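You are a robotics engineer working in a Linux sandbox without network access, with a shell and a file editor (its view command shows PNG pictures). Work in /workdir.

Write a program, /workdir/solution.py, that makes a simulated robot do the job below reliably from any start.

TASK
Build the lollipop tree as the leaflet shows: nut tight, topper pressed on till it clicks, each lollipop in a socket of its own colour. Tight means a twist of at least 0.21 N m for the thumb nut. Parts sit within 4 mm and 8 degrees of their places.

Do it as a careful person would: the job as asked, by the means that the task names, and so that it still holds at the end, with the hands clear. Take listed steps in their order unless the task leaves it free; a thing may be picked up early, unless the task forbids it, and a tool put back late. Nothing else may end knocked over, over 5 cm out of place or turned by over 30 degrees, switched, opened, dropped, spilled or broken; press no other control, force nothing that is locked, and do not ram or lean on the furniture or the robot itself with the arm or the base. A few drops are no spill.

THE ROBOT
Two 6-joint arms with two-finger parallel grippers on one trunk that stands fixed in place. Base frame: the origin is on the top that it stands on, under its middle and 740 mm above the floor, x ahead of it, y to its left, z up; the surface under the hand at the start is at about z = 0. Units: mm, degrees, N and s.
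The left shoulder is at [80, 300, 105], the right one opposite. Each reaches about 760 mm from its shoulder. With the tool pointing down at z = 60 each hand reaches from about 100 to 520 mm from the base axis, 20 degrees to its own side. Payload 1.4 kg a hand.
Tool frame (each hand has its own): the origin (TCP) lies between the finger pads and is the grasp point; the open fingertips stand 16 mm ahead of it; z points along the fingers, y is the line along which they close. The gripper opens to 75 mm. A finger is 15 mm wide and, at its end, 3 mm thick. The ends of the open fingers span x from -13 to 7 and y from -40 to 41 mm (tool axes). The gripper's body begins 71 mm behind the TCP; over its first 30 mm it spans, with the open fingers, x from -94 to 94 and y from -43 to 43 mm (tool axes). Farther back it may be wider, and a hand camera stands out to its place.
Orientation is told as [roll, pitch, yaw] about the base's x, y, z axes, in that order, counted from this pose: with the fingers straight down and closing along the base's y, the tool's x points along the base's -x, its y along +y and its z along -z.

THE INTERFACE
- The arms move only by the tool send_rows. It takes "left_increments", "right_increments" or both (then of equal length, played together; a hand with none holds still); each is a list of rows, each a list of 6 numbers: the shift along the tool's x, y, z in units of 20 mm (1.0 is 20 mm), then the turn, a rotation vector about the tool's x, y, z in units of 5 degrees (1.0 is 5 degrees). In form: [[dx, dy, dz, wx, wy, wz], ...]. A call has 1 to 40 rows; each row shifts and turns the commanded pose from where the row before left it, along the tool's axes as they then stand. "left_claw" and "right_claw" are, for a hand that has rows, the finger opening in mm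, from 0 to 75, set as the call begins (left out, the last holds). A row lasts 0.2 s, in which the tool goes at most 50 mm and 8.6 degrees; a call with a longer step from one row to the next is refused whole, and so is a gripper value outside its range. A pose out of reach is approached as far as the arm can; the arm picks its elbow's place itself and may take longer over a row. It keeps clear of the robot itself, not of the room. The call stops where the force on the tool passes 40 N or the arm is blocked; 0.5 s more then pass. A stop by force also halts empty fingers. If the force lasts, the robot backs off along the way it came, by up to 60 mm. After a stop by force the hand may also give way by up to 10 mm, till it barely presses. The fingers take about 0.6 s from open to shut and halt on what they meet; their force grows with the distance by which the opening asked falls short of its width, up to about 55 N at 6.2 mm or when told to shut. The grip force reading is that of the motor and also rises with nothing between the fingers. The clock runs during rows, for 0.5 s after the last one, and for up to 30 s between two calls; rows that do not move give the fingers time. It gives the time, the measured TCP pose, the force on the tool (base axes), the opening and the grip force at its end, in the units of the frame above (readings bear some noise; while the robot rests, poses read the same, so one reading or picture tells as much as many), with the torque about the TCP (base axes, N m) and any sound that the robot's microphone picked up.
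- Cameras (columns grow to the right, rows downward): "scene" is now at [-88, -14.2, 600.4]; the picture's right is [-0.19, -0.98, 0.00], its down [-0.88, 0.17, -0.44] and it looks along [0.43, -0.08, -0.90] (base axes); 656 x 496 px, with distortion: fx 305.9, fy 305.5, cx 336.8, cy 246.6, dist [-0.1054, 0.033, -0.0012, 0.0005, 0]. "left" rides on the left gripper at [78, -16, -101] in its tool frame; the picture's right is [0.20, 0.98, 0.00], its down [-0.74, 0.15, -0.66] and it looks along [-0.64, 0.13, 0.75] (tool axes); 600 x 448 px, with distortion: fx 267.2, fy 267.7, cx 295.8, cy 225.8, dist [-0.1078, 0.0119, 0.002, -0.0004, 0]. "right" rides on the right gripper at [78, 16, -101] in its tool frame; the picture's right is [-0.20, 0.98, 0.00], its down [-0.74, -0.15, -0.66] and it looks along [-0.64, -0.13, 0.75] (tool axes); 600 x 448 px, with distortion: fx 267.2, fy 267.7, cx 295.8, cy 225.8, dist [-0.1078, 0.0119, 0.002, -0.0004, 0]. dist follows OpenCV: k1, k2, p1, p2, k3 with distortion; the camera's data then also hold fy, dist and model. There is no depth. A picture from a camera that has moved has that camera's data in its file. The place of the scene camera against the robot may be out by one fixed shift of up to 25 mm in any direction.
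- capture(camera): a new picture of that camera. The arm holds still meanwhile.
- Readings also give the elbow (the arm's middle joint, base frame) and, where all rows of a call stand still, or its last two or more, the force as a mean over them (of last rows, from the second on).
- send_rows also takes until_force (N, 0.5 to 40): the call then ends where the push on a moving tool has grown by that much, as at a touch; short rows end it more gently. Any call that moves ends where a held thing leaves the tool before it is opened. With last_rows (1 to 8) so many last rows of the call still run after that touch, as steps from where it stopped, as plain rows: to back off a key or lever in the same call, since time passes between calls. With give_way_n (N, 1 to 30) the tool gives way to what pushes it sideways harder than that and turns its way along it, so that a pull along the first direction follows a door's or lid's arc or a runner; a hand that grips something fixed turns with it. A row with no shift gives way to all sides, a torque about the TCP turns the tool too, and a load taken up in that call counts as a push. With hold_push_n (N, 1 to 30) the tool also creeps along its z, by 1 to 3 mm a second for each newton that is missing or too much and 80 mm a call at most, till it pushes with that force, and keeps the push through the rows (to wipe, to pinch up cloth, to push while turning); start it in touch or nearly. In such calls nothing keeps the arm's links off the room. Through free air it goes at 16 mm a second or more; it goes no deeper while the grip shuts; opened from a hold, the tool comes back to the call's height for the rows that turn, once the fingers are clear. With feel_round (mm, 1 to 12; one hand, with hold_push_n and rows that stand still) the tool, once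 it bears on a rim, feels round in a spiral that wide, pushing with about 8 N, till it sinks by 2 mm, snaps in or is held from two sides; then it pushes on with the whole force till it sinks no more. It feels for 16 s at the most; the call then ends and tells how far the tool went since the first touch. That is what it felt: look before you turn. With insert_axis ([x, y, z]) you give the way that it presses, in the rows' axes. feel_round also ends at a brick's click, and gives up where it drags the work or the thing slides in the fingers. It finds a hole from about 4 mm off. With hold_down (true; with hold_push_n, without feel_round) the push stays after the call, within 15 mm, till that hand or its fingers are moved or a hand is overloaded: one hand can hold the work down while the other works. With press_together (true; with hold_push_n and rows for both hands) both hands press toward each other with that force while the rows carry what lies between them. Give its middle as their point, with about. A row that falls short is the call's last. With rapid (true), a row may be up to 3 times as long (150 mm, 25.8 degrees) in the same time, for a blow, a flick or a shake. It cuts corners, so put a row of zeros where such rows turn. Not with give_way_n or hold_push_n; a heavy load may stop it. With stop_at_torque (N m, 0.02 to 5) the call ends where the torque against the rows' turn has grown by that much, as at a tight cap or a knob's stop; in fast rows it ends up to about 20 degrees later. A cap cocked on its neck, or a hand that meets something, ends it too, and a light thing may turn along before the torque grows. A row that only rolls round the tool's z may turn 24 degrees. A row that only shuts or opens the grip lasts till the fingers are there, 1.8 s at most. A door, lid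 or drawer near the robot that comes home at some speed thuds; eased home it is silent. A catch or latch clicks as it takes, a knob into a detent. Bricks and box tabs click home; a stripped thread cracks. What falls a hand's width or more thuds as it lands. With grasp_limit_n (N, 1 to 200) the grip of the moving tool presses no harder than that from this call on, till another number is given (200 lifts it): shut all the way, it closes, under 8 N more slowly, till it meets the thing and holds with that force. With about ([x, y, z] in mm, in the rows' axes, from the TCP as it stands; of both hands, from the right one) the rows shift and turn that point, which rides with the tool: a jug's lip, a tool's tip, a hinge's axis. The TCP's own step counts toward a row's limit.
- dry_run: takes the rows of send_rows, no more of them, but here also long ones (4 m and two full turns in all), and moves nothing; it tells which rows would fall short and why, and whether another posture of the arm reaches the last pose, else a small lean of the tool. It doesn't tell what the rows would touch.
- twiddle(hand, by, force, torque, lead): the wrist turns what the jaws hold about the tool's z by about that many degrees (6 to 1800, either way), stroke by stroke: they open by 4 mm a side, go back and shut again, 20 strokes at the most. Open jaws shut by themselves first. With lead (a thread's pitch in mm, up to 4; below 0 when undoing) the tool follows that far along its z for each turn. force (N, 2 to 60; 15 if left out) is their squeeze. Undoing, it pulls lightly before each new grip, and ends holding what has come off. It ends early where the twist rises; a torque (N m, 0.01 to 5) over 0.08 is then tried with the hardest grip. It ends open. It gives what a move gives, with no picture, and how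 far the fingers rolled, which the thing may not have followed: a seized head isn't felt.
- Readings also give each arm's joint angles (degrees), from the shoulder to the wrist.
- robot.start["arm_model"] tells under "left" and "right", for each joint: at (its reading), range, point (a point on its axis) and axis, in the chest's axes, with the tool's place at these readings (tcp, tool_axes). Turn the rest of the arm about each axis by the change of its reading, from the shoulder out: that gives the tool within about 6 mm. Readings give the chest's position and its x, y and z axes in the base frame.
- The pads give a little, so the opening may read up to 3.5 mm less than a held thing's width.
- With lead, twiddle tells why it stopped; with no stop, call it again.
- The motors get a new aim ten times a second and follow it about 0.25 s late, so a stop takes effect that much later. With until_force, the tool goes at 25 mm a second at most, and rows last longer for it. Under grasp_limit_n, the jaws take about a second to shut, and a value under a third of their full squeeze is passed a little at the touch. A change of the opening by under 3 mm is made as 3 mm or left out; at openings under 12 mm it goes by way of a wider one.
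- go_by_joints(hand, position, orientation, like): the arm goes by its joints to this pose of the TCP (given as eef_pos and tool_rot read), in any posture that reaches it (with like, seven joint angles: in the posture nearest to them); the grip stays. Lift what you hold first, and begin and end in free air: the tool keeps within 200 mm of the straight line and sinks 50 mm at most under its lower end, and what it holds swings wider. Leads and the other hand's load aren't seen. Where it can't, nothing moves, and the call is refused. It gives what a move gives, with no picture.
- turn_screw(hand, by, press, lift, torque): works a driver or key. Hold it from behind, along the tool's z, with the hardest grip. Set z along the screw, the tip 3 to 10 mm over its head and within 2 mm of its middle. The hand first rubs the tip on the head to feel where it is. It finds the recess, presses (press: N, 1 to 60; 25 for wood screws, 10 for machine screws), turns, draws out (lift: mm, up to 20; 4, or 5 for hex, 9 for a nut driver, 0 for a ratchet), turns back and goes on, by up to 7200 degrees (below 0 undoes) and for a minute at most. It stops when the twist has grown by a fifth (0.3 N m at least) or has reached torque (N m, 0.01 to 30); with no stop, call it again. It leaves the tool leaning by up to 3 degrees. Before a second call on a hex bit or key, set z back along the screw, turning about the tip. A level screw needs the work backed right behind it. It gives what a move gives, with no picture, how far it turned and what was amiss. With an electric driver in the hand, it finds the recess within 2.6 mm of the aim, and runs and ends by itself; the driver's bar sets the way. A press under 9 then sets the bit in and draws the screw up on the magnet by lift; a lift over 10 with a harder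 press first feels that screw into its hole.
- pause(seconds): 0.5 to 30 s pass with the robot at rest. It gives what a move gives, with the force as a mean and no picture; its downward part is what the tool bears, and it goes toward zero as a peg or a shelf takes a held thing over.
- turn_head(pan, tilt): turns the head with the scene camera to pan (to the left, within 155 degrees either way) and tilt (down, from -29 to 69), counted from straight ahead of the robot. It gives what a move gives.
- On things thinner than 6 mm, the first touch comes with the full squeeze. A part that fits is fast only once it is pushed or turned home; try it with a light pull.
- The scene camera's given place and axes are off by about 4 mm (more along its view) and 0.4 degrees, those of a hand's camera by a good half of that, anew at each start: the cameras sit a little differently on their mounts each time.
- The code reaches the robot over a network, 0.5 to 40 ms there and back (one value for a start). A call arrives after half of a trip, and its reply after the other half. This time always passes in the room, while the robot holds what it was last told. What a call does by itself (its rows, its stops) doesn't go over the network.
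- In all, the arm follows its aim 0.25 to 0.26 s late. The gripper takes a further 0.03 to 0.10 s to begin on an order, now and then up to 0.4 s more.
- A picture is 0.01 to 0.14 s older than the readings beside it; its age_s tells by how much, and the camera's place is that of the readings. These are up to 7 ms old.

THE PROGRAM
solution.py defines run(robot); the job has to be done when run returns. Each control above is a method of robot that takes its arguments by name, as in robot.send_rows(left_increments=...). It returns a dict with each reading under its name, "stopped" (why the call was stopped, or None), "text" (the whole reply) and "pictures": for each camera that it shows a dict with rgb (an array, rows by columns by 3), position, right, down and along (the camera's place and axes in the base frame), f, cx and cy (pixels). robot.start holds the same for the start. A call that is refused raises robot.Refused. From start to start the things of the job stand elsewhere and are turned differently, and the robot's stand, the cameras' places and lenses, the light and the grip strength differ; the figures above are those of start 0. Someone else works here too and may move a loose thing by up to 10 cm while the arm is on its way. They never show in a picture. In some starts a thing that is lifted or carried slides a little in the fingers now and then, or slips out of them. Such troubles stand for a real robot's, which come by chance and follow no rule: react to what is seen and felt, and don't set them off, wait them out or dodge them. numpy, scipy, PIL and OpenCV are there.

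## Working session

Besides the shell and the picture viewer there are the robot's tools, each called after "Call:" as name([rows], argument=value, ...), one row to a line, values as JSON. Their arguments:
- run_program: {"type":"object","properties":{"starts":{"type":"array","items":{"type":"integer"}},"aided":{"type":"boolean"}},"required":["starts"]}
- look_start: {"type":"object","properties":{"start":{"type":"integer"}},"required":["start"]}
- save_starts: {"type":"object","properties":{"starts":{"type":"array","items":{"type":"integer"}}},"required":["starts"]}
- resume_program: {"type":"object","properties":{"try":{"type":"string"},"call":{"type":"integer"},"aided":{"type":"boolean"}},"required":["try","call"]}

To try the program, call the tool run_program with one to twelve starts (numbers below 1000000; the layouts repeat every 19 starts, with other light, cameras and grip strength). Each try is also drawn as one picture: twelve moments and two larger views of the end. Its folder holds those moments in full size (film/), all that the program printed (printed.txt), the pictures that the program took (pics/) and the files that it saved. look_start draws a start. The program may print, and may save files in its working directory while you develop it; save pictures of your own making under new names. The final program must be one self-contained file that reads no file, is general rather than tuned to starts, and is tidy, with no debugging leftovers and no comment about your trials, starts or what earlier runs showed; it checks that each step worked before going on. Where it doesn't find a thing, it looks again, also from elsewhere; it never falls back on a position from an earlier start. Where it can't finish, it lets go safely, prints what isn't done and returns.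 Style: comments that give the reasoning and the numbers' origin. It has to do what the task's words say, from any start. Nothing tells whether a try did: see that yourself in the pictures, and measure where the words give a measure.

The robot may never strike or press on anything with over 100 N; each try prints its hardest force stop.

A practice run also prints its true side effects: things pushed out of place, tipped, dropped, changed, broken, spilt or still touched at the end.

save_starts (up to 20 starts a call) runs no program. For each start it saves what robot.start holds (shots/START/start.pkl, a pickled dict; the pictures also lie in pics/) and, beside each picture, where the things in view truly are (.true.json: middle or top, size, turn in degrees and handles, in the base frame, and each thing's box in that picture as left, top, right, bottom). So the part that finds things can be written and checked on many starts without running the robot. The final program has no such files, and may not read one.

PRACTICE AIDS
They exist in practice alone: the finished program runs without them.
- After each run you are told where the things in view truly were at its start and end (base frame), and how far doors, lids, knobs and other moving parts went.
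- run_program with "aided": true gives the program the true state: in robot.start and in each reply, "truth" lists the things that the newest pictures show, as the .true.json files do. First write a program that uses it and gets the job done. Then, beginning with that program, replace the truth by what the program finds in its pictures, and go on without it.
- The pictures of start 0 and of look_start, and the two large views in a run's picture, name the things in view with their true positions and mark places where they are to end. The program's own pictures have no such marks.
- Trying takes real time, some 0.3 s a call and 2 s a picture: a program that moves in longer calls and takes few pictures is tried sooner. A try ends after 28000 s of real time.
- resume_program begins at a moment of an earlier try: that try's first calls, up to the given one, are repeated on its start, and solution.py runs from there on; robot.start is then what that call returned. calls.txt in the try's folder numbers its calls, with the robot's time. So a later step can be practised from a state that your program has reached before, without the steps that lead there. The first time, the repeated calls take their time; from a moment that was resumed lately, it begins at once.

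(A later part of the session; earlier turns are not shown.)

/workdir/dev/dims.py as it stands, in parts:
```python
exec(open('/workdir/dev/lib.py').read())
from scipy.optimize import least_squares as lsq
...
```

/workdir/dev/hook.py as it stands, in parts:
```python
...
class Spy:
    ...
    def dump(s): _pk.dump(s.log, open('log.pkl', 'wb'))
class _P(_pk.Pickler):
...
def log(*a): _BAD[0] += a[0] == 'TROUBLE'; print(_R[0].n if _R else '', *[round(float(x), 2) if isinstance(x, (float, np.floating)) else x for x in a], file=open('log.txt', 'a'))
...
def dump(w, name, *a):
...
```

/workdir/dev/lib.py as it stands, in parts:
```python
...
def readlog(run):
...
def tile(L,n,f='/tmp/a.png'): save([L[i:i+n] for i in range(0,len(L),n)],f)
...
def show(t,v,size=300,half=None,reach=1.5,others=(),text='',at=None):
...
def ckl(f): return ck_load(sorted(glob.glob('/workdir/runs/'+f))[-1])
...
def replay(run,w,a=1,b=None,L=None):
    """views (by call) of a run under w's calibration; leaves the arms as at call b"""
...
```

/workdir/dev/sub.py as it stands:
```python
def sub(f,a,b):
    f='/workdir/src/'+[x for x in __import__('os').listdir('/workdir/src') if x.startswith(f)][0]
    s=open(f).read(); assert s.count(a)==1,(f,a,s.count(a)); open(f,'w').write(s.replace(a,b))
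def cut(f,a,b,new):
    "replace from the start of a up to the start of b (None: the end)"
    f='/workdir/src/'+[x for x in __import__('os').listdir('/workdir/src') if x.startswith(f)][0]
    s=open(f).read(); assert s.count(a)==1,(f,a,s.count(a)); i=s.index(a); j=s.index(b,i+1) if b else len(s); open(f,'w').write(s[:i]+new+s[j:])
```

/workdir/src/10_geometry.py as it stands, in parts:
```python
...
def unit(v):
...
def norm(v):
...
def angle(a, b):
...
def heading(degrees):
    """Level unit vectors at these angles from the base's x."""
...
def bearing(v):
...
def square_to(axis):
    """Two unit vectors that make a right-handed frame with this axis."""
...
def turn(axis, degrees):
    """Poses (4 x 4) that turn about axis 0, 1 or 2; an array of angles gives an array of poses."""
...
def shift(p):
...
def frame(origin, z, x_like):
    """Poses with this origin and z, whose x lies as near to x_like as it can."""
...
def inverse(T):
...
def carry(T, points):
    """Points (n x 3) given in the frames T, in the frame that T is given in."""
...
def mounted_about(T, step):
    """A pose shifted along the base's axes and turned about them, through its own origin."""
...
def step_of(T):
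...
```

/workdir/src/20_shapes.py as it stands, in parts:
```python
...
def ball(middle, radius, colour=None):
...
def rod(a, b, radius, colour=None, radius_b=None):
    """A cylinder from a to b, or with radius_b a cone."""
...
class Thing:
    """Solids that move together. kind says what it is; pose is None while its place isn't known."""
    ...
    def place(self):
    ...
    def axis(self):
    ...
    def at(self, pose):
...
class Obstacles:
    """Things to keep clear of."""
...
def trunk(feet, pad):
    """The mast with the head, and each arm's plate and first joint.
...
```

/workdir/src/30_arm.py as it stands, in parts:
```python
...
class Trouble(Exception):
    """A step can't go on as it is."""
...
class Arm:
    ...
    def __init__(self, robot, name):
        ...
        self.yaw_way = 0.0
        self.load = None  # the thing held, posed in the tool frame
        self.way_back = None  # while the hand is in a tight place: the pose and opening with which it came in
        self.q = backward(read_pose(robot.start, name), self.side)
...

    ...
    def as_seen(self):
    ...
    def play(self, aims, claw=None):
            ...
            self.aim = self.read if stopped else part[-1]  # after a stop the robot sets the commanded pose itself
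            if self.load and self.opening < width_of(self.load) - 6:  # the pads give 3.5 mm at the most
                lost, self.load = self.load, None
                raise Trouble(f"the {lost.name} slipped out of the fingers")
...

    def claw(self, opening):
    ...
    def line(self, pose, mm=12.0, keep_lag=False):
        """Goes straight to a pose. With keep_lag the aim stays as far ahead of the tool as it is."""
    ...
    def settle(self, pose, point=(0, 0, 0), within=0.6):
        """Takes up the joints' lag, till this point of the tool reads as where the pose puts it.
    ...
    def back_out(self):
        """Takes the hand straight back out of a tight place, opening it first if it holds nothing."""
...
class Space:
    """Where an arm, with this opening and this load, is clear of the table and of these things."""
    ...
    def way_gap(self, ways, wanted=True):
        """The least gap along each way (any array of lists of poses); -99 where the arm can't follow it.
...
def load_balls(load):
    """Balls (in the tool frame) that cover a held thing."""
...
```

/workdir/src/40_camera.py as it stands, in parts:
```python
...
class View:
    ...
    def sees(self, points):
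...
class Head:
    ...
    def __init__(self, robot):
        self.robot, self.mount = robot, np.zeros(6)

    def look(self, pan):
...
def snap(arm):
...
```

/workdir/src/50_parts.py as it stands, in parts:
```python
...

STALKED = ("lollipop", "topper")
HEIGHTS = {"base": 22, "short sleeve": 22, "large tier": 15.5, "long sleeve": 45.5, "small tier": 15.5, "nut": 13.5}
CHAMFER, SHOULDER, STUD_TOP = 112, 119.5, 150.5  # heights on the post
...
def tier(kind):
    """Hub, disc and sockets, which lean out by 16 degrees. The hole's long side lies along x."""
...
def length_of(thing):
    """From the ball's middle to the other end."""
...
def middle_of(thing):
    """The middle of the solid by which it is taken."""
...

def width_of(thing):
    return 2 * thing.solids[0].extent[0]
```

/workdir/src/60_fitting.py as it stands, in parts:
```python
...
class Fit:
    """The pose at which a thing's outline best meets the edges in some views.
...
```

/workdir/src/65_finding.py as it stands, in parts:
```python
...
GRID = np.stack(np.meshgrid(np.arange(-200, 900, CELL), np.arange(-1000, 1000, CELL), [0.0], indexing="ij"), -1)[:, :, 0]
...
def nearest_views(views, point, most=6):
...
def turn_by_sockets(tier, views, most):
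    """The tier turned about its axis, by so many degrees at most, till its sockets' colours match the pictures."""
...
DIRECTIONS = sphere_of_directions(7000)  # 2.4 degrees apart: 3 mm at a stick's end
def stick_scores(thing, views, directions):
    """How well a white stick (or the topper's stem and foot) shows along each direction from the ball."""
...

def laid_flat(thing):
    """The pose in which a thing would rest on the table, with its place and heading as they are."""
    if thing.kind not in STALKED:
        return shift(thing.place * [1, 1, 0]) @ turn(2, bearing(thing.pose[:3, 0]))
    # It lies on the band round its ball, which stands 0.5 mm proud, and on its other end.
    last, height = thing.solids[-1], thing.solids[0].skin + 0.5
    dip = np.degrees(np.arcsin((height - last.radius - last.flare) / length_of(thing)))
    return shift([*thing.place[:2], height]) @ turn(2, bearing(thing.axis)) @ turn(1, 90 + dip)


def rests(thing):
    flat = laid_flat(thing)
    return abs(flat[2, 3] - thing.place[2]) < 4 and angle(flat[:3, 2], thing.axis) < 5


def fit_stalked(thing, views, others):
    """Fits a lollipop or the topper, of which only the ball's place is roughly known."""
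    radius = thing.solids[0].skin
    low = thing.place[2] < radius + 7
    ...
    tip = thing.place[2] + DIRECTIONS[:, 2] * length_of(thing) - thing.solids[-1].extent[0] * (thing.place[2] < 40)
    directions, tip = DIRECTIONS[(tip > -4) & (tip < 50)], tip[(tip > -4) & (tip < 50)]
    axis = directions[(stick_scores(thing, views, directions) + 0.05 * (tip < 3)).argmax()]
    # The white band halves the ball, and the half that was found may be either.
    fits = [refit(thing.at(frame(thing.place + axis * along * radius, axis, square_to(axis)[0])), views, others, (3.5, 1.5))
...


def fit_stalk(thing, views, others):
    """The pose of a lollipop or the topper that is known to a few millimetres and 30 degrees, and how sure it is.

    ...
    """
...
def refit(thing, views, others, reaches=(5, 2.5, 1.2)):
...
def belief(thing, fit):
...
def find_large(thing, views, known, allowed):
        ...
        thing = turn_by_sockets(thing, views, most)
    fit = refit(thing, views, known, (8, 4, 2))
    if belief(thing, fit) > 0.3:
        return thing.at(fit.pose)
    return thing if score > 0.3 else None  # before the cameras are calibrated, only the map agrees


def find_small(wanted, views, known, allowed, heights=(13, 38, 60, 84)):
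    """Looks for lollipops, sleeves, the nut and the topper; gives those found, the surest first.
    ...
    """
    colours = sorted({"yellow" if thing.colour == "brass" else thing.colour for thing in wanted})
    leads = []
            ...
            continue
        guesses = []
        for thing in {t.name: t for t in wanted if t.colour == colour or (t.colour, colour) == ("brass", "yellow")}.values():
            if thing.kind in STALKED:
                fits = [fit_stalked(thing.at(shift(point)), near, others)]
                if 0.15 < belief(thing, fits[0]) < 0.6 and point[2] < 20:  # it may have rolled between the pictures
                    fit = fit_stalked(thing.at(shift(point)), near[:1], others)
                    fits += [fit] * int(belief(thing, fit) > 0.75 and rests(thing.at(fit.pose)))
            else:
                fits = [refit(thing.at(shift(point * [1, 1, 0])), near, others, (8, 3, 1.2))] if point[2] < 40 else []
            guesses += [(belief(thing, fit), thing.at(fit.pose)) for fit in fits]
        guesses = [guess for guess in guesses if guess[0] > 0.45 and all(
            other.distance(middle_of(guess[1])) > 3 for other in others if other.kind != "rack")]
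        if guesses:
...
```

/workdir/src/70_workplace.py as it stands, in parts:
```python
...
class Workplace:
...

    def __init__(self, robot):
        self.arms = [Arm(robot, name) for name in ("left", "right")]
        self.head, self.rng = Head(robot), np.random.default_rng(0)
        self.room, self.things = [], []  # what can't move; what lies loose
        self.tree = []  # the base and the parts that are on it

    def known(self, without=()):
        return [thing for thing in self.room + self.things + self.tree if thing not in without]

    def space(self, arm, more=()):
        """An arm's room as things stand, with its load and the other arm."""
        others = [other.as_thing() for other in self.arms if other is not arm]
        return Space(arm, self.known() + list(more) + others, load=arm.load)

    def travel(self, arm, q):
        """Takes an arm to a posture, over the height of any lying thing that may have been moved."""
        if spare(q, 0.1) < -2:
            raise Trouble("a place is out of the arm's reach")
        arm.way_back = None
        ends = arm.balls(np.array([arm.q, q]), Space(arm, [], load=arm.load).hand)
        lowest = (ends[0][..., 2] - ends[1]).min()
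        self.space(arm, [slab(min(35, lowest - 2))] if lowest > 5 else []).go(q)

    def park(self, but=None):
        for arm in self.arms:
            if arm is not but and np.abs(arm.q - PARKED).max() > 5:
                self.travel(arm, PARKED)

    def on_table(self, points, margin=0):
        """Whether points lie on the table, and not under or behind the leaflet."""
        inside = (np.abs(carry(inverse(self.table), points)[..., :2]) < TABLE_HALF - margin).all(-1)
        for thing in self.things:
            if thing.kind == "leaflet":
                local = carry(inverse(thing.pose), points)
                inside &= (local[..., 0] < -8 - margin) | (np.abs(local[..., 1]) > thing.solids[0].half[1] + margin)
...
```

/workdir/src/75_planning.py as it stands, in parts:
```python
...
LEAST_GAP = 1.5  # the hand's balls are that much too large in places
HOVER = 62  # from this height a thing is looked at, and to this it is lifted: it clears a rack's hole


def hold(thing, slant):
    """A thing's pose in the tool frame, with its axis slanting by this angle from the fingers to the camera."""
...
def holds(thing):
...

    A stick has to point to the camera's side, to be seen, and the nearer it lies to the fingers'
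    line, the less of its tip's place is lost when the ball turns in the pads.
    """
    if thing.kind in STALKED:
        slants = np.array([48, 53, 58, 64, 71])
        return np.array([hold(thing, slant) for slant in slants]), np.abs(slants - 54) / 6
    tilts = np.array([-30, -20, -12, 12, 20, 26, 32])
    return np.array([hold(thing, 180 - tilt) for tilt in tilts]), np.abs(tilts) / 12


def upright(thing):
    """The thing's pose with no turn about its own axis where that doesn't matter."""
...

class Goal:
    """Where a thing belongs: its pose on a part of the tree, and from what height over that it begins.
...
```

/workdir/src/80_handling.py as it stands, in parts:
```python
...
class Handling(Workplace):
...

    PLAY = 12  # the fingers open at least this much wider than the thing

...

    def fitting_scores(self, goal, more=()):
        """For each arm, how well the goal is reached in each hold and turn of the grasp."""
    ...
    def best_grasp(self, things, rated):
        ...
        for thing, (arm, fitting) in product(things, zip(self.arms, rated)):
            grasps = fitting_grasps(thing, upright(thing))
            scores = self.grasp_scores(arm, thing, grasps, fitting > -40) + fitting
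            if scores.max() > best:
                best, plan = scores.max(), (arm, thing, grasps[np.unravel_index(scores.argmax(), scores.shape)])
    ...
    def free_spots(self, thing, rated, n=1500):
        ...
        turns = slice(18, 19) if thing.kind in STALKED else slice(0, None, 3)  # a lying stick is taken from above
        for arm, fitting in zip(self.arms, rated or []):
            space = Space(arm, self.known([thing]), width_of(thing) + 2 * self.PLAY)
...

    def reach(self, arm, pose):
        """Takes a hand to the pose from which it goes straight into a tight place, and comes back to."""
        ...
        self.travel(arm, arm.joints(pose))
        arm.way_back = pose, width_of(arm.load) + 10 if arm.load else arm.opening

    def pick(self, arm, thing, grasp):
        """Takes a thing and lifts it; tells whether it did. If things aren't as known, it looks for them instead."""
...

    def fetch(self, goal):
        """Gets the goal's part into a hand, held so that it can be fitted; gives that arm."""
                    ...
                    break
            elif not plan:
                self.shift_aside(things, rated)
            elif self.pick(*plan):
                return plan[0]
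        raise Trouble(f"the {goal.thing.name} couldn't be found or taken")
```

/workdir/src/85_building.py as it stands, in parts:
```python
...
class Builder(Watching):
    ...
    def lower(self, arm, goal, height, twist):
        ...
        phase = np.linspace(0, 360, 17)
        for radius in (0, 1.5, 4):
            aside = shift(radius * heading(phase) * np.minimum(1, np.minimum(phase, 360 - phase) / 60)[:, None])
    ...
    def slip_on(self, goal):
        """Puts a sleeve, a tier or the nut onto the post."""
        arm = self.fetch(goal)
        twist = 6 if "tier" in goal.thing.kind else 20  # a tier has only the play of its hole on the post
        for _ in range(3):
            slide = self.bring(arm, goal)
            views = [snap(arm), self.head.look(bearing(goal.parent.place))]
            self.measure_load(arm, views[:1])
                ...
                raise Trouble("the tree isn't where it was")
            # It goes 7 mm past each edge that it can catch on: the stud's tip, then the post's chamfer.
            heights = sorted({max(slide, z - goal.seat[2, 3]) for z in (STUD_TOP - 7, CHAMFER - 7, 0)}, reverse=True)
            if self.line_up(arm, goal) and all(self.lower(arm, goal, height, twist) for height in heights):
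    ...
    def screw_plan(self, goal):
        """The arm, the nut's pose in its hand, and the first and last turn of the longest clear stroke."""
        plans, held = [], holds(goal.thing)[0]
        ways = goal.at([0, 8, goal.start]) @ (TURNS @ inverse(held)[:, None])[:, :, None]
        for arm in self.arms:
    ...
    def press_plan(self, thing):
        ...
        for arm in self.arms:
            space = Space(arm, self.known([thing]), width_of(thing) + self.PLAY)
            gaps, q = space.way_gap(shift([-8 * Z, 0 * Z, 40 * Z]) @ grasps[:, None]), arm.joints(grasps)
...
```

View /tmp/a.png

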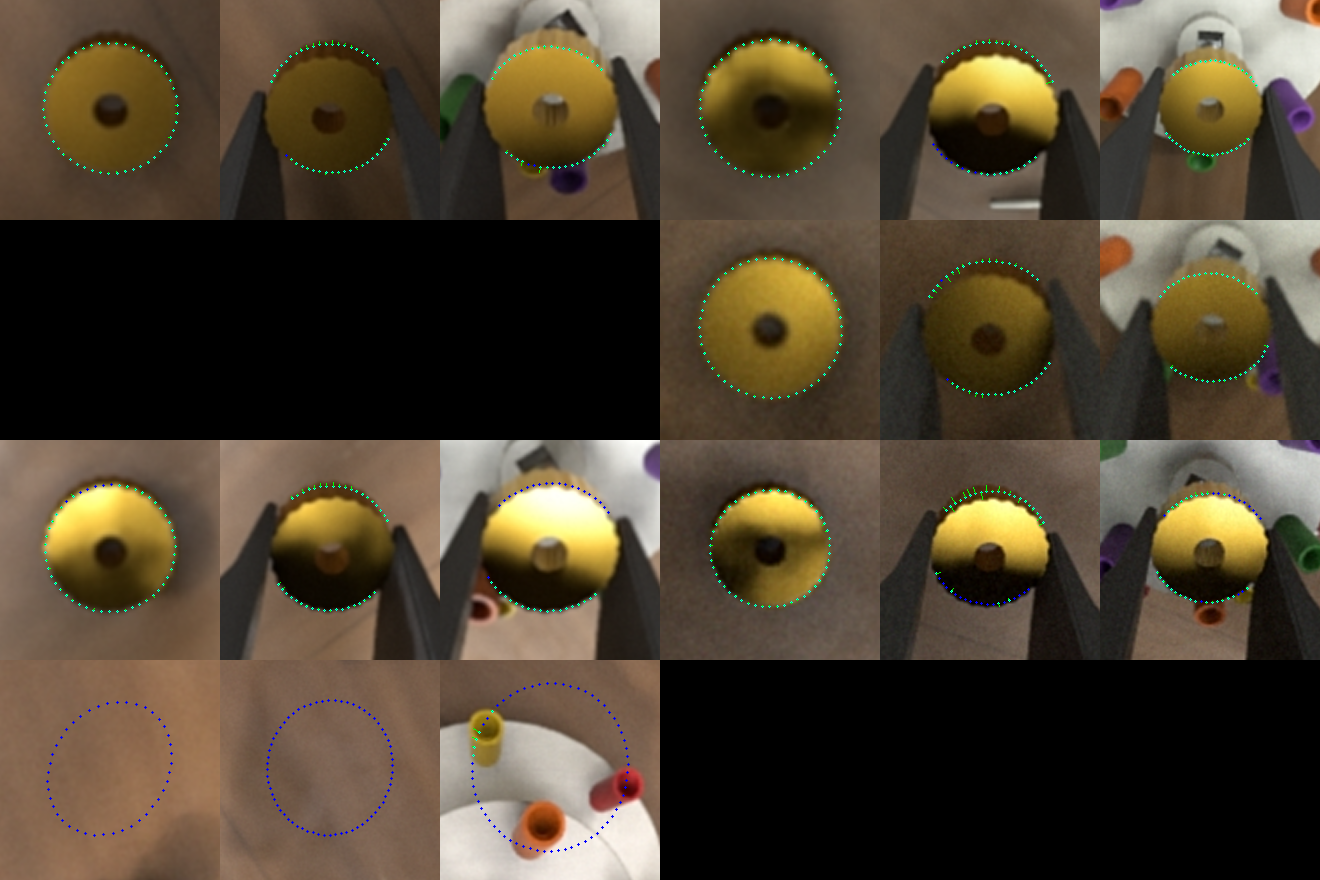

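```bash
cd /workdir; python - <<'E'
exec(open('/workdir/dev/sub.py').read())
sub('50','''def width_of(thing):
    return 2 * thing.solids[0].extent[0]''','''def width_of(thing, part=0):
    return 2 * thing.solids[part].extent[0]''')
sub('50','''STALKED = ("lollipop", "topper")
''','''STALKED, RINGS = ("lollipop", "topper"), ("short sleeve", "long sleeve", "nut")
''')
sub('30','''        self.load = None  # the thing held, posed in the tool frame
''','''        self.load, self.width = None, 0.0  # the thing held, posed in the tool frame, and its width between the pads
''')
sub('30','''            if self.load and self.opening < width_of(self.load) - 6:  # the pads give 3.5 mm at the most
''','''            # The pads give 3.5 mm at the most.
            if self.load and (self.opening < self.width - 6 or "left the tool" in (stopped or "")):
''')
sub('75','''HOVER = 62  # from this height a thing is looked at, and to this it is lifted: it clears a rack's hole
''','''HOVER = 62  # from this height a thing is looked at, and to this it is lifted: it clears a rack's hole
LIFTS = np.array([0, 18, 40, HOVER])
BODY, STICK = 0, -1  # the solids by which a thing may be taken
''')
sub('75','''    A stick has to point to the camera's side, to be seen, and the nearer it lies to the fingers'
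    line, the less of its tip's place is lost when the ball turns in the pads.
''','''    A stick has to point to the camera's side, to be seen, and the nearer it lies to the fingers'
    line, the less of its tip's place is lost when the ball turns in the pads. The steepest holds
    on a ring serve for one that has fallen over.
''')
sub('75','''    tilts = np.array([-30, -20, -12, 12, 20, 26, 32])
    return np.array([hold(thing, 180 - tilt) for tilt in tilts]), np.abs(tilts) / 12
''','''    tilts = np.array([-30, -20, -12, 12, 20, 26, 32] + [-52, -42, 42, 52] * (thing.kind in RINGS))
    return np.array([hold(thing, 180 - tilt) for tilt in tilts]), np.abs(tilts) / 12 + 5 * (np.abs(tilts) > 40)
''')
cut('75','def upright(thing):','class Goal:','''def stances(thing):
    """The thing's pose, with a round one's x turned downward; a ring also end for end."""
    if "tier" in thing.kind:
        return thing.pose[None]
    pose = frame(thing.place, thing.axis, X if abs(thing.axis[2]) > 0.9 else -Z)
    return np.array([pose] + [end_for_end(thing.at(pose))] * (thing.kind in RINGS)) if thing.kind in RINGS else pose[None]


def end_for_end(thing):
    return thing.pose @ shift(HEIGHTS[thing.kind] * Z) @ FLIP


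def racked(thing):
    return thing.kind == "lollipop" and thing.axis[2] < -0.85


def approaches(grasps, out):
    """For any array of grasp poses, the poses by which the hand comes to each and leaves it."""
    return shift(LIFTS[:, None] * out[..., None, :]) @ grasps[..., None, :, :]


def rest_of(thing, part):
    """What the fingers have to miss on the thing that they take by this part."""
    solids = thing.solids[:STICK] if part == STICK else thing.solids[1 if thing.kind in STALKED else 2:]
    return [Thing("rest", solids, thing.pose)] if solids else []


def fitting_grasps(thing, poses):
    """For any array of a thing's poses, the tool's in each hold and at each turn about its axis."""
    return poses[..., None, None, :, :] @ TURNS @ inverse(holds(thing)[0])[:, None]


def any_grasps(thing, part):
    """All the ways to take a thing that will do for laying it down elsewhere."""
    pose = stances(thing)[0]
    if part == STICK:  # the tips reach 4 mm past it
        held = np.array([shift((-1, 0, 11.5)) @ turn(1, slant) @ shift(-along * Z)
                         for slant in (-130, -110, -90, -70, -50, 50, 70, 90, 110, 130) for along in (33, 44, 55, 66)])
        return (pose @ TURNS @ inverse(held)[:, None]).reshape(-1, 4, 4)
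    grasps = [fitting_grasps(thing, pose)]
    if racked(thing):
        grasps.append(pose @ TURNS @ inverse(np.array([hold(thing, slant) for slant in (-70, -50, -25, 0, 25)]))[:, None])
    elif thing.kind in STALKED:  # a ball is the same from all sides; a finger that leans sideways can't reach as deep
        held = np.array([shift((0, 0, 3.5 * (roll != 0))) @ hold(thing, 180 - tilt) @ turn(0, roll)
                         for tilt in range(-60, 46, 15) for roll in (-24, -12, 0, 12, 24)])
        grasps.append(shift(thing.place) @ turn(2, bearing(thing.axis)) @ TURNS @ inverse(held)[:, None])
    return np.concatenate(grasps).reshape(-1, 4, 4)


def askew(thing, grasps, part):
    """What grasps cost whose pads don't bear squarely on the band round a lying ball."""
    if thing.kind not in STALKED or racked(thing):
        return 0
    return 20 * np.abs(grasps[..., 2, 1]) + 6 * np.abs(grasps[..., :3, 1] @ thing.axis) + 7 * (part == STICK)


''')
sub('75','''    return np.array([pose] + [end_for_end(thing.at(pose))] * (thing.kind in RINGS)) if thing.kind in RINGS else pose[None]''',
'''    return np.array([pose, end_for_end(thing.at(pose))] if thing.kind in RINGS else [pose])''')
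sub('85','''        plans, held = [], holds(goal.thing)[0]
''','''        plans, held = [], np.array([hold(goal.thing, 180 - tilt) for tilt in TILTS])
''')
sub('75','''    tilts = np.array([-30, -20, -12, 12, 20, 26, 32] + [-52, -42, 42, 52] * (thing.kind in RINGS))''','''    tilts = np.array(TILTS + (-52, -42, 42, 52) * (thing.kind in RINGS))''')
sub('75','''BODY, STICK =''','''TILTS = (-30, -20, -12, 12, 20, 26, 32)  # upright, the hand's body would be over the hole, in the post's way
BODY, STICK =''')

cut('80','    PLAY = 12','    def fitting_scores','''    def __init__(self, robot):
        super().__init__(robot)
        self.play = 12  # the fingers open at least this much wider than the thing
        self.failed = []  # grasps that came to nothing
        self.searched = None  # the place round which things were last looked for

    def clearances(self, arm, thing, grasps, part, play, wanted=True):
        """For any array of grasps, the least gap round the hand and the way by which it lifts the thing.

        That way is straight up, or else back along the fingers; from a rack it is along the stick.
        """
        others, balls = self.known([thing]), load_balls(thing)
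        space, obstacles = Space(arm, others + rest_of(thing, part), width_of(thing, part) + play), Obstacles(others)
        touching = min(0, obstacles.gap(balls[None, :, :3], balls[:, 3])[0]) - 1.5
        gaps, outs = np.full(grasps.shape[:-2], -99.0), np.zeros(grasps.shape[:-2] + (3,))
        for out in [-thing.axis] if racked(thing) else [Z, -grasps[..., :3, 2]]:
            out = np.broadcast_to(out, outs.shape)
            gap = space.way_gap(approaches(grasps, out), wanted & (gaps < 3) & (out[..., 2] > 0.3))
            for lift in LIFTS[1:]:
                good = gap > 0
                gap[good] -= 99 * (obstacles.gap(balls[:, :3] + lift * out[good][:, None], balls[:, 3]) < touching)
            outs[gap > gaps], gaps = out[gap > gaps], np.maximum(gap, gaps)
        return gaps, outs

    def grasp_scores(self, arm, thing, grasps, part, wanted=True):
        """A score for each grasp: by how clear the hand is, and how unlike it is to those that failed."""
        gaps, outs = self.clearances(arm, thing, grasps, part, self.play, wanted)
        scores = np.where(gaps > LEAST_GAP, 2 * np.minimum(gaps, 6), -99) - askew(thing, grasps, part) - 2 * (outs[..., 2] < 1)
        for failed in self.failed:
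            alike = np.exp(2 * (np.sum(grasps[..., :3, :3] * failed[:3, :3], (-1, -2)) - 3))  # 1/e at 40 degrees
            scores -= 12 * alike * (norm(grasps[..., :3, 3] - failed[:3, 3]) < 25)
        return scores

''')
sub('80','''            grasps = fitting_grasps(thing, upright(thing))
            scores = self.grasp_scores(arm, thing, grasps, fitting > -40) + fitting
''','''            grasps = fitting_grasps(thing, stances(thing))
            scores = self.grasp_scores(arm, thing, grasps, BODY, fitting > -40) + fitting
''')
cut('80','        for arm, fitting in zip(self.arms, rated or []):','    def reach(self','''        if rated is None:  # it will wait there while the tree grows
            worth -= np.maximum(0, 220 - norm(poses[:, :3, 3] - self.tree[0].place)) / 2
        for arm, fitting in zip(self.arms, rated or []):
            space = Space(arm, self.known([thing]), width_of(thing) + 24)
            gaps = space.way_gap(approaches(fitting_grasps(thing, poses)[:, :, turns], Z), fitting[:, turns] > -40)
            # Two holds that will do leave some room for it to roll.
            scores = np.sort(np.where(gaps > 4, 2 * np.minimum(gaps, 6) + fitting[:, turns], -99).reshape(len(poses), -1))
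            worth = np.maximum(worth, (2 * scores[:, -1] + np.maximum(scores[:, -2], 0)) / 3)
        cramped = np.max([np.maximum(0, 200 - norm(poses[:, :3, 3] - t.place)) for t in self.room if t.kind == "trunk"], 0)
        return poses, worth - cramped / 12 - norm(poses[:, :3, 3] - thing.place) / 100

    def laying_plan(self, arm, thing, width, held, spots):
        """For each way that a thing is held (tool poses in its frame) and each spot, the tool's pose and a score."""
        space = Space(arm, self.known([thing]), width + 10)
        if thing.kind in STALKED:  # it may lie on any side: the one that keeps the hand off the table and upright
            rolls = turn(2, np.arange(0, 360, 3.0))
            tools = spots[0] @ rolls[:, None] @ held
            lowest = (carry(tools, space.hand[:, :3])[..., 2] - space.hand[:, 3]).min(-1)
            held = rolls[(np.minimum(lowest, 3) - 10 * tools[..., 2, 2]).argmax(0)] @ held
        poses = spots @ held[:, None]
        gaps = space.way_gap(approaches(poses, Z))
        return poses, np.where(gaps > 0, 2 * np.minimum(gaps, 6), -999)

    def best_shift(self, thing, rated):
        """Score, arm and grasp for laying a thing where it is better taken, with the spots and their worth."""
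        spots, worth = self.free_spots(thing, rated)
        best, plan = -300, None
        for arm, part in product(self.arms if len(spots) else [], (BODY, STICK) if thing.kind == "lollipop" else (BODY,)):
            grasps = any_grasps(thing, part)
            scores = self.grasp_scores(arm, thing, grasps, part)
            good = np.argsort(-scores - self.rng.uniform(0, 3, len(scores)))[:16]
            good = good[scores[good] > -40]
            near = np.argsort(-np.where(norm(spots[:, :3, 3] - arm.foot) < 480, worth, -999))[:50]
            if len(good):
                laying = self.laying_plan(arm, thing, width_of(thing, part), inverse(thing.pose) @ grasps[good], spots[near])[1]
                total = scores[good] + (laying + worth[near]).max(1)
                if total.max() > best:
                    best, plan = total.max(), ((arm, thing, grasps[good[total.argmax()]], part), spots, worth)
        return best, plan

''')
sub('80','''width_of(arm.load) + 10 if arm.load else arm.opening''','''arm.width + 10 if arm.load else arm.opening''')
cut('80','    def pick(self','    def fetch(self','''    def finds_as_known(self, thing, view):
        """Places a thing anew by a close view. If it or a neighbour has gone, it looks for them instead."""
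        fit = refit(thing, [view], self.known([thing]), (6, 3, 1.2))
        log("seen", thing.name, belief(thing, fit), fit.pose[:3, 3] - thing.place)
        # A neighbour that has gone from its place may now lie under the fingers.
        fresh = self.searched is not None and norm(self.searched - thing.place) < 5
        neighbours = [t for t in self.things if t is not thing and t.kind != "leaflet" and norm(t.place - thing.place) < 220]
        lost = [t for t in neighbours if not fresh and self.gone(t, [view])] + [thing] * int(belief(thing, fit) < 0.4)
        self.searched = thing.place if lost else None
        if lost:
            log("lost", [t.name for t in lost])
            self.things = [t for t in self.things if t not in lost]
            self.failed += [view.tool @ inverse(self.hovering)] * (thing in lost)
            self.search(lost[-1].place * [1, 1, 0])
        else:
            thing.pose = fit.pose
        return not lost

    def pick(self, arm, thing, grasp, part=BODY):
        """Takes a thing and lifts it; tells whether it did."""
        width, before = width_of(thing, part), thing.pose
        rooms = [(play, *self.clearances(arm, thing, grasp[None], part, play)) for play in (26, 20, self.play)]
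        play, _, (out,) = max(rooms, key=lambda room: min(room[0] / 2, room[1][0] + 4))
        if abs(arm.opening - width - play) > 1:
            arm.claw(width + play)
        self.failed.append(grasp)
        self.reach(arm, shift(HOVER * out) @ grasp)
        if not self.finds_as_known(thing, snap(arm)):
            return False
        after = thing.pose if "tier" in thing.kind else frame(thing.place, thing.axis, before[:3, 0])
        grasp = after @ inverse(before) @ grasp
        if norm(grasp[:3, 3] - self.failed[-1][:3, 3]) > 3 and self.clearances(arm, thing, grasp[None], part, play)[0][0] < 0:
            return False
        arm.way_back = shift(HOVER * out) @ grasp, arm.opening
        there = not arm.line(shift(7 * out) @ grasp) and arm.settle(grasp, (0, 0, 8))
        if there:
            arm.claw(0)
        log("shut", there, part, out, arm.opening, step_of(inverse(grasp) @ arm.pose), arm.force)
        self.things.remove(thing)
        if not there or not -4.5 < arm.opening - width < 3:
            arm.back_out()
            self.search(thing.place * [1, 1, 0])
            return False
        load = thing.at(inverse(arm.pose) @ thing.pose)
        if part == BODY:  # the fingers have drawn it to their middle
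            load.pose = shift(-middle_of(load) * Y) @ load.pose
        if thing.kind in RINGS and load.axis[2] > 0:
            load.pose = end_for_end(load)
        arm.load, arm.width = load, width
        self.failed.pop()
        arm.back_out()
        return True

    def measure_load(self, arm, views):
        """Finds how the held thing sits in the fingers; tells how sure that is."""
        held, others = arm.held, self.things + self.tree
        if held.kind in STALKED:
            pose, sure = fit_stalk(held, views, others + [arm.as_seen()])
        else:
            if held.kind == "nut":  # over the white tier its wall mirrors that, and only its face looks like brass
                held.solids = [rod((HEIGHTS["nut"] - 0.6) * Z, HEIGHTS["nut"] * Z, width_of(held) / 2, "brass")]
            fit = Fit(held, views, (2, 1, 2, 2, 4, 3), (4, 2, 1), others, arm.pose)
            pose, sure = fit.pose, belief(held, fit)
        log("held", sure, (inverse(arm.pose) @ pose - arm.load.pose)[:3, 3], step_of(inverse(arm.pose) @ pose @ inverse(arm.load.pose))[3:], arm.opening)
        if sure > 0.3:
            arm.load.pose = inverse(arm.pose) @ pose
        return sure

    def lay_down(self, arm, spots, worth):
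        """Lays the held thing at the best of the spots; from a little higher if the fingers would meet the table."""
        thing = arm.held
        for drop in (0.5, 6, 15) if len(spots) else ():
            poses, scores = self.laying_plan(arm, thing, arm.width, inverse(arm.load.pose)[None], shift(drop * Z) @ spots)
            if scores.max() > 0:
                break
        else:
            raise Trouble(f"there is no room to lay the {thing.name} down")
        pose = poses[0, (scores[0] + worth).argmax()]
        self.reach(arm, shift(HOVER * Z) @ pose)
        arm.line(shift(7 * Z) @ pose, 8)
        arm.settle(pose, middle_of(arm.load), 1.0)
        thing.pose, arm.load = laid_flat(arm.held), None
        self.things.append(thing)
        arm.back_out()
        log("laid", self.things[-1].place, drop)

    def shift_aside(self, things, rated):
        """Lays one of the things where it is better taken; tells whether there was a grasp for that.

        If need be, it makes do with less room round the fingers and less distance from the robot itself.
        """
        usual = self.room, self.play
        tight = trunk([arm.foot for arm in self.arms], 2) + [t for t in self.room if t.kind != "trunk"], 7
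        for self.room, self.play in usual, tight:
            try:
                _, plan = max([self.best_shift(thing, rated) for thing in things] + [(-999, None)], key=lambda plan: plan[0])
                taken = plan and self.pick(*plan[0])
            finally:
                self.room, self.play = usual
            if taken:
                self.lay_down(plan[0][0], *plan[1:])
            if plan:
                return True
        return False

''')
sub('80','''            self.failed += [view.tool @ inverse(self.hovering)] * (thing in lost)
''','')
sub('80','''            elif not plan:
                self.shift_aside(things, rated)
            elif self.pick(*plan):
                return plan[0]
''','''            elif plan:
                if self.pick(*plan):
                    return plan[0]
            elif not self.shift_aside(things, rated):
                neighbours = [t for t in self.things if t not in things and t.kind not in ("rack", "leaflet")
                              and any(norm(t.place - thing.place) < 130 for thing in things)]
                if not self.shift_aside(neighbours, None):
                    break
''')
sub('85','''        arm = self.fetch(goal)
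        for _ in range(3):
            self.bring(arm, goal)
''','''        arm = self.fetch(goal)
        self.measure_load(arm, [snap(arm)])
        for _ in range(3):
            self.bring(arm, goal)
''')
s=open('/workdir/src/85_building.py').read().replace('width_of(thing) + self.PLAY','width_of(thing) + self.play'); open('/workdir/src/85_building.py','w').write(s)
sub('85','for radius in (0, 1.5, 4):','for radius in (0, 1.5, 3, 4.5):')
sub('85','''            # It goes 7 mm past each edge that it can catch on: the stud's tip, then the post's chamfer.
            heights = sorted({max(slide, z - goal.seat[2, 3]) for z in (STUD_TOP - 7, CHAMFER - 7, 0)}, reverse=True)''','''            # It goes 9 mm past each edge that it can catch on: the stud's tip, then the post's chamfer.
            heights = sorted({max(slide, z - goal.seat[2, 3]) for z in (STUD_TOP - 9, CHAMFER - 9, 0)}, reverse=True)''')
cut('65','def laid_flat(thing):','def fit_stalked','''def laid_flat(thing):
    """The pose in which a thing would rest on the table, with its place and heading as they are."""
    if thing.kind in RINGS and abs(thing.axis[2]) < 0.7:
        return shift([*thing.place[:2], width_of(thing) / 2]) @ turn(2, bearing(thing.axis)) @ turn(1, 90)
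    if thing.kind not in STALKED:
        return shift(thing.place * [1, 1, 0]) @ turn(2, bearing(thing.pose[:3, 0]))
    # It lies on the band round its ball, which stands 0.5 mm proud, and on its other end.
    last, height = thing.solids[-1], thing.solids[0].skin + 0.5
    dip = np.degrees(np.arcsin((height - last.radius - last.flare) / length_of(thing)))
    return shift([*thing.place[:2], height]) @ turn(2, bearing(thing.axis)) @ turn(1, 90 + dip)


def rests(thing):
    flat = laid_flat(thing)
    return abs(flat[2, 3] - thing.place[2]) < 4 and angle(flat[:3, 2], thing.axis) < 5


''')
E
grep -n "PLAY\|upright\|way_out\|let_go" src/*.py
```

```text
src/10_geometry.py:134:GEAR_PLAY = np.array([0, 0, 0, 0.13, 0.13, 0.08])
src/10_geometry.py:135:YAW_PLAY = 0.1
src/10_geometry.py:183:    return GEAR_BEND * torque + GEAR_PLAY * np.tanh(torque / 0.03)
src/20_shapes.py:8:    """A box with rounded upright edges (radius) and a rounded skin (skin), given by its middle.
src/30_arm.py:64:        return sag(q, self.side) - [YAW_PLAY * self.yaw_way, 0, 0, 0, 0, 0]
src/75_planning.py:12:TILTS = (-30, -20, -12, 12, 20, 26, 32)  # upright, the hand's body would be over the hole, in the post's way
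src/80_handling.py:91:        if thing.kind in STALKED:  # it may lie on any side: the one that keeps the hand off the table and upright
```

```bash
cd /workdir; for k in 5 7 9 10; do echo == $k; grep -n -A14 "slipped\|isn't in its seat" runs/030_start$k/log.txt | grep -v " view \| held \| tier \|  off" | cut -c1-150 | head -42; done
```

```text
== 5
97-311 tree 0.7 [-0.2  0.2 -0.8  0.2  0.   0.4]
98-321 post [ 308.3 -174.7   -0. ] 92.38 [-6.9 -0.  -1.2  1. ]
100-330 lost ['large tier']
102-338 lost ['large tier']
104-346 lost ['large tier']
106-354 lost ['large tier']
108-362 lost ['large tier']
110-370 lost ['large tier']
== 7
301:629 TROUBLE the yellow lollipop slipped out of the fingers ['fit', 'plant', 'bring', 'reach', 'travel', 'go', 'sweep', 'play']
302-639 tree 0.68 [-0.4 -0.  -0.3 -0.1 -0.3 -0.2]
305-649 seen yellow lollipop 0.9 [0.1 1.2 0.1]
306-655 shut 25.0 55.9 [ 0.1 -1.  -0.5  0.3 -0.4  0.1] [ 0.7 -0.7  0.7]
308-657 bring yellow lollipop left 20.0 0.0 53.25
309-659 watch 36 0.7 [   3.2 -229.7   51.6]
--
546:1028 TROUBLE the green lollipop slipped out of the fingers ['fit', 'plant', 'fetch', 'shift_aside', 'lay_down', 'reach', 'travel', 'go', 'sweep', 
547-1037 tree 0.55 [ 0.2  0.4  1.6 -0.1  0.1  0.3]
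550-1048 seen green lollipop 0.0 [-0.  0.  0.]
551-1048 lost ['green lollipop']
552-1059 seen green lollipop 0.0 [-3.8  9.9  0. ]
553-1059 lost ['green lollipop']
554-1066 TROUBLE no hand can take the green lollipop ['fit', 'plant', 'fetch', 'shift_aside']
555-1075 tree 0.62 [ 0.  -0.2 -1.3 -0.2  0.  -0. ]
558-1075 TROUBLE no hand can take the green lollipop ['fit', 'plant', 'fetch', 'shift_aside']
559-1085 tree 0.66 [ 0.2 -0.3 -0.5  0.2 -0.5  0.2]
== 9
== 10
7:79 TROUBLE the short sleeve slipped out of the fingers ['fit', 'slip_on', 'bring', 'reach', 'travel', 'go', 'sweep', 'play']
8-88 tree 0.82 [-0.6  0.7 -0.8  0.   0.   0.6]
9-98 post [302.8 127.6   0. ] 89.02 [-0.5  3.2 -1.7 -1.4]
10-108 seen short sleeve 0.49 [-1.2 -0.9 -0.1]
11-114 shut 21.4 50.0 [ 0.2 -0.5  0.4  0.2  0.2  0.1] [0.2 0.1 0.4]
12-165 seen short sleeve 0.35 [-0.3 -1.5 -0.1]
13-165 lost ['short sleeve']
14-173 seen short sleeve 0.32 [-0.3  1.4 -0.1]
15-173 lost ['short sleeve']
16-220 seen short sleeve 0.28 [-0.5 -1.7 -0.2]
17-220 lost ['short sleeve']
18-228 seen short sleeve 0.42 [-0.8  1.3  0. ]
19-234 shut 21.8 49.9 [-0.7  0.3 -0.6  0.  -0.2  0.1] [0.3 0.1 0.4]
20-245 seen short sleeve 0.51 [-0.9 -1.5 -0. ]
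21-251 shut 21.4 49.4 [ 1.8 -3.2 -0.8  0.5  0.2  0.3] [1.9 0.6 0. ]
```

```bash
cd /workdir; grep -v " view \|stroke\|twist" runs/030_start9/log.txt | sed -n '/seen topper/,$p' | cut -c1-160 | head -70; ls runs/030_start9/*.pkl runs/030_start10/*.pkl runs/030_start5/*.pkl
```

```text
555 seen topper 1.0 [ 0.  -0.3  0.2]
559 shut 37.6 58.2 [ 0.2  0.   0.9  0.1  0.2 -0.1] [-0.1 -0.5  0.8]
561 held 0.81 [ 0.9  1.  -1.2] [ 0.4 -0.2 -0.5] 37.6
561 bring topper right 20.0 0.0 52.57
564 watch 50 0.88 [-79.2 171.4  22.4]
566 held 0.66 [ 0.2 -0.9  1.4] [ 1.3 15.2 -1.1] 37.6
566  off [-16.1   2. ] 20.8
572 held 0.55 [-0.2  0.4 -0.1] [-1.2  1.8  3. ] 37.6
572  off [-1.3 -2.3] 14.06
578 held 0.55 [-0.8 -1.  -0.4] [-0.1 -0.   0.3] 37.6
578  off [-1.6  0.6] 11.07
583 lower 0 0 [ 0.  -0.3 -4.2  0.4  0.3  0. ] [1.1 0.3 0.1]
584 lower 0 1.5 [-0.5 -0.3  0.2  0.3  0.1 -0.4] [ 0.1 -1.3 -0.6]
586 held 0.61 [-0.6 -1.4  0.3] [ 0.2 -2.1 -0.5] 37.6
586  off [2.  1.3] 0.34
591 sits topper 139 0.0 [ 0. -0.  0.  0.  0.  0.]
601 sits topper 242 0.02 [ 0.1  1.1 -5.4 -0.   0.  -0. ]
601 ck_601_topper.pkl clock 1176 real 2343
610 TROUBLE the fingers missed the topper ['press_topper']
622 tree 0.67 [ 0.2  0.3  0.7  0.1 -0.5 -0. ]
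622 tier 0.67 [-0.   0.   0.6  0.1 -0.3 -0. ]
622 tier 0.63 [-0.3  0.3  0.4  0.1  0.1  0.1]
628 TROUBLE the fingers missed the topper ['press_topper']
640 tree 0.59 [ 1.  -0.6 -0.3 -0.3 -0.2  0. ]
640 tier 0.58 [ 0.  -0.  -0.3 -0.2 -0.2 -0. ]
640 tier 0.47 [-0.1  0.1  0.4  0.   0.  -0.1]
649 TROUBLE the fingers missed the topper ['press_topper']
661 tree 0.62 [-0.8 -0.1 -0.1 -0.3  0.7 -0. ]
661 tier 0.62 [ 0.1  0.  -0.  -0.2  0.5  0. ]
661 tier 0.53 [-0.2  0.3  0.2 -0.1  0.2  0.1]
670 TROUBLE the fingers missed the topper ['press_topper']
682 tree 0.63 [ 0.6  0.1 -0.4  0.1 -0.7  0.1]
682 tier 0.65 [-0.  -0.1 -0.6 -0.  -0.4 -0.1]
682 tier 0.48 [ 0.4 -0.6 -0.9  0.  -0.6 -0.1]
691 TROUBLE the fingers missed the topper ['press_topper']
695 end 2537 cpu 65 rss 209
runs/030_start10/ck_60_survey.pkl
runs/030_start10/log.pkl
runs/030_start5/ck_60_survey.pkl
runs/030_start5/ck_95_shortsleeve.pkl
runs/030_start5/log.pkl
runs/030_start9/ck_125_largetier.pkl
runs/030_start9/ck_153_longsleeve.pkl
runs/030_start9/ck_178_smalltier.pkl
runs/030_start9/ck_338_nut.pkl
runs/030_start9/ck_552_tight.pkl
runs/030_start9/ck_566_over.pkl
runs/030_start9/ck_572_over.pkl
runs/030_start9/ck_578_over.pkl
runs/030_start9/ck_586_over.pkl
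runs/030_start9/ck_601_topper.pkl
runs/030_start9/ck_61_survey.pkl
runs/030_start9/ck_96_shortsleeve.pkl
runs/030_start9/log.pkl
```

```bash
cd /workdir; python - <<'E'
exec(open('/workdir/dev/sub.py').read())
sub('65','''    directions, tip = DIRECTIONS[(tip > -4) & (tip < 50)], tip[(tip > -4) & (tip < 50)]
    axis = directions[(stick_scores(thing, views, directions) + 0.05 * (tip < 3)).argmax()]
''','''    possible = (tip > -4) & (tip < thing.place[2] + 40)  # not through the table, nor steeply up
    axis = DIRECTIONS[possible][(stick_scores(thing, views, DIRECTIONS[possible]) + 0.05 * (tip[possible] < 3)).argmax()]
''')
sub('65','''def fit_stalk(thing, views, others):''','''def fit_ring(thing, middle, views, others):
    """Fits a sleeve or the nut whose middle is roughly known: standing, or else lying or leaning any way."""
    def posed(axis):
        return thing.at(frame(middle - axis * HEIGHTS[thing.kind] / 2, axis, square_to(axis)[0]))

    def fit_from(axis, views):
        if middle[2] < 25 and axis[2] in (0, 1):
            return refit(thing.at(laid_flat(posed(axis))), views, others, (8, 3, 1.2))
        return refit(thing.at(Fit(posed(axis), views, (6, 6, 10, 20, 20, 20), (9, 5), others).pose), views, others, (3, 1.2))

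    fit = fit_from(Z, views)
    if fit.quality > 0.75:
        return fit
    axes = [*heading(np.arange(0, 180, 30)), *unit(heading(np.arange(0, 360, 60)) + Z)]
    best = max([fit_from(axis, views[:3]) for axis in axes], key=lambda fit: fit.quality)
    # The likelier pose is preferred unless the other fits clearly better.
    return max(fit, refit(thing.at(best.pose), views, others), key=lambda one: one.quality + 0.1 * (one is fit))


def fit_stalk(thing, views, others):''')
cut('65','def find_small(','    colours = sorted','''def find_small(wanted, views, known, allowed):
    """Looks for lollipops, sleeves, the nut and the topper; gives those found, the surest first."""
    # Such a thing lies on the table, leans on a rack or stands in one, or has fallen onto a tier.
    heights = [13, 38, 60, 84] + [122, 140] * any(thing.kind == "small tier" and thing.place[2] > 50 for thing in known)
''')
cut('65','''        guesses = []
        for thing in {t.name''','''        guesses = [guess for guess''','''        guesses = []
        choice = {t.name: t for t in wanted if t.colour == colour or (t.colour, colour) == ("brass", "yellow")}
        for thing in sorted(choice.values(), key=lambda thing: thing.kind in RINGS):
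            if thing.kind in STALKED:
                fits = [fit_stalked(thing.at(shift(point)), near, others)]
                if 0.15 < belief(thing, fits[0]) < 0.6 and point[2] < 20:  # it may have rolled between the pictures
                    fit = fit_stalked(thing.at(shift(point)), near[:1], others)
                    fits += [fit] * int(belief(thing, fit) > 0.75 and rests(thing.at(fit.pose)))
            else:
                fits = [] if any(guess[0] > 0.8 for guess in guesses) else [fit_ring(thing, point, near, others)]
            guesses += [(belief(thing, fit), thing.at(fit.pose)) for fit in fits]
''')
sub('65','''    fit = refit(thing, views, known, (8, 4, 2))
    if belief(thing, fit) > 0.3:
''','''    fit = refit(thing, views, known, (8, 4, 2))
    if "tier" in thing.kind and belief(thing, fit) < 0.5 and not views[0].owner.doubt:  # it may have fallen onto something
        tilts = [shift(12 * Z) @ mounted_about(thing.pose, np.r_[0, 0, 0, 14 * heading(a)]) for a in range(0, 360, 90)]
        fits = [Fit(turn_by_sockets(thing.at(pose), views, most), views, (12, 12, 12, 12, 12, 6), (14, 8, 4, 2), known) for pose in tilts]
        fit = max(fit, *fits, key=lambda one: belief(thing, one) + 0.1 * (one is fit))
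    if belief(thing, fit) > 0.3:
''')
sub('40','''        self.robot, self.mount = robot, np.zeros(6)
''','''        self.robot, self.mount = robot, np.zeros(6)
''')
sub('65','''belief(thing, fit) < 0.5 and not views[0].owner.doubt:  # it may''','''belief(thing, fit) < 0.5:  # it may''')
E
cat > /tmp/t3.py <<'E'
exec(open('/workdir/dev/lib.py').read())
ims=[]
def fix(w):
    w.play=12
    for a in w.arms: a.width=0
def case(run,ck,a,b,name,prep):
    w=ckl(f'{run}/{ck}'); fix(w); L=readlog(run); V=list(replay(run,w,a,b,L).values()); prep(w)
    n=len(w.things); t0=time.time(); print(run,len(V),'views; missing',[t.name for t in w.missing()])
    w.find_parts(V,np.any([v.sees(GRID) for v in V],0))
    print('  time',round(time.time()-t0,1),[(t.name,t.place.round(),t.axis.round(2)) for t in w.things[n:]])
    T={tuple(t['centre']):t for n_,kw,r in L[a:b] for t in r.get('truth') or [] if t['name']==name}
    for t in w.things[n:]:
        print('  truth',[(u['centre'],u.get('tilt'),u.get('yaw')) for u in T.values() if norm(np.array(u['centre'])-t.place)<60][-1:])
        for v in nearest_views(V,t.place,3): ims.append(show(t,v,260,others=w.known([t])))
    return w
def drop(*names):
    def f(w):
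        for nm in names:
            w.things=[t for t in w.things if t.name!=nm]; w.tree=[t for t in w.tree if t.name!=nm]
    return f
W={}
W[10]=case('030_start10','ck_60_survey.pkl',98,107,'short sleeve',drop('short sleeve'))
W[5]=case('030_start5','ck_95_shortsleeve.pkl',321,329,'large tier',drop('large tier'))
W[9]=case('030_start9','ck_601_topper.pkl',611,623,'topper',drop('topper'))
tile(ims,3)
for k,w in W.items(): _P(open(f'/tmp/drop{k}.pkl','wb')).dump(w)
E
time python /tmp/t3.py
```

```text
030_start10 4 views; missing ['short sleeve']
  time 6.8 [('short sleeve', array([471., 190.,  13.]), array([ 0.7 ,  0.71, -0.  ]))]
  truth [([488.0, 194.0, 14.0], 90, 136.0)]
030_start5 4 views; missing ['large tier']
  time 1.0 [('large tier', array([ 428., -276.,    0.]), array([0., 0., 1.]))]
  truth [([428.0, -275.0, 16.0], 180, -72.0)]
030_start9 4 views; missing ['topper']
  time 0.8 []
real	0m9.622s
user	0m9.526s
sys	0m0.188s
```

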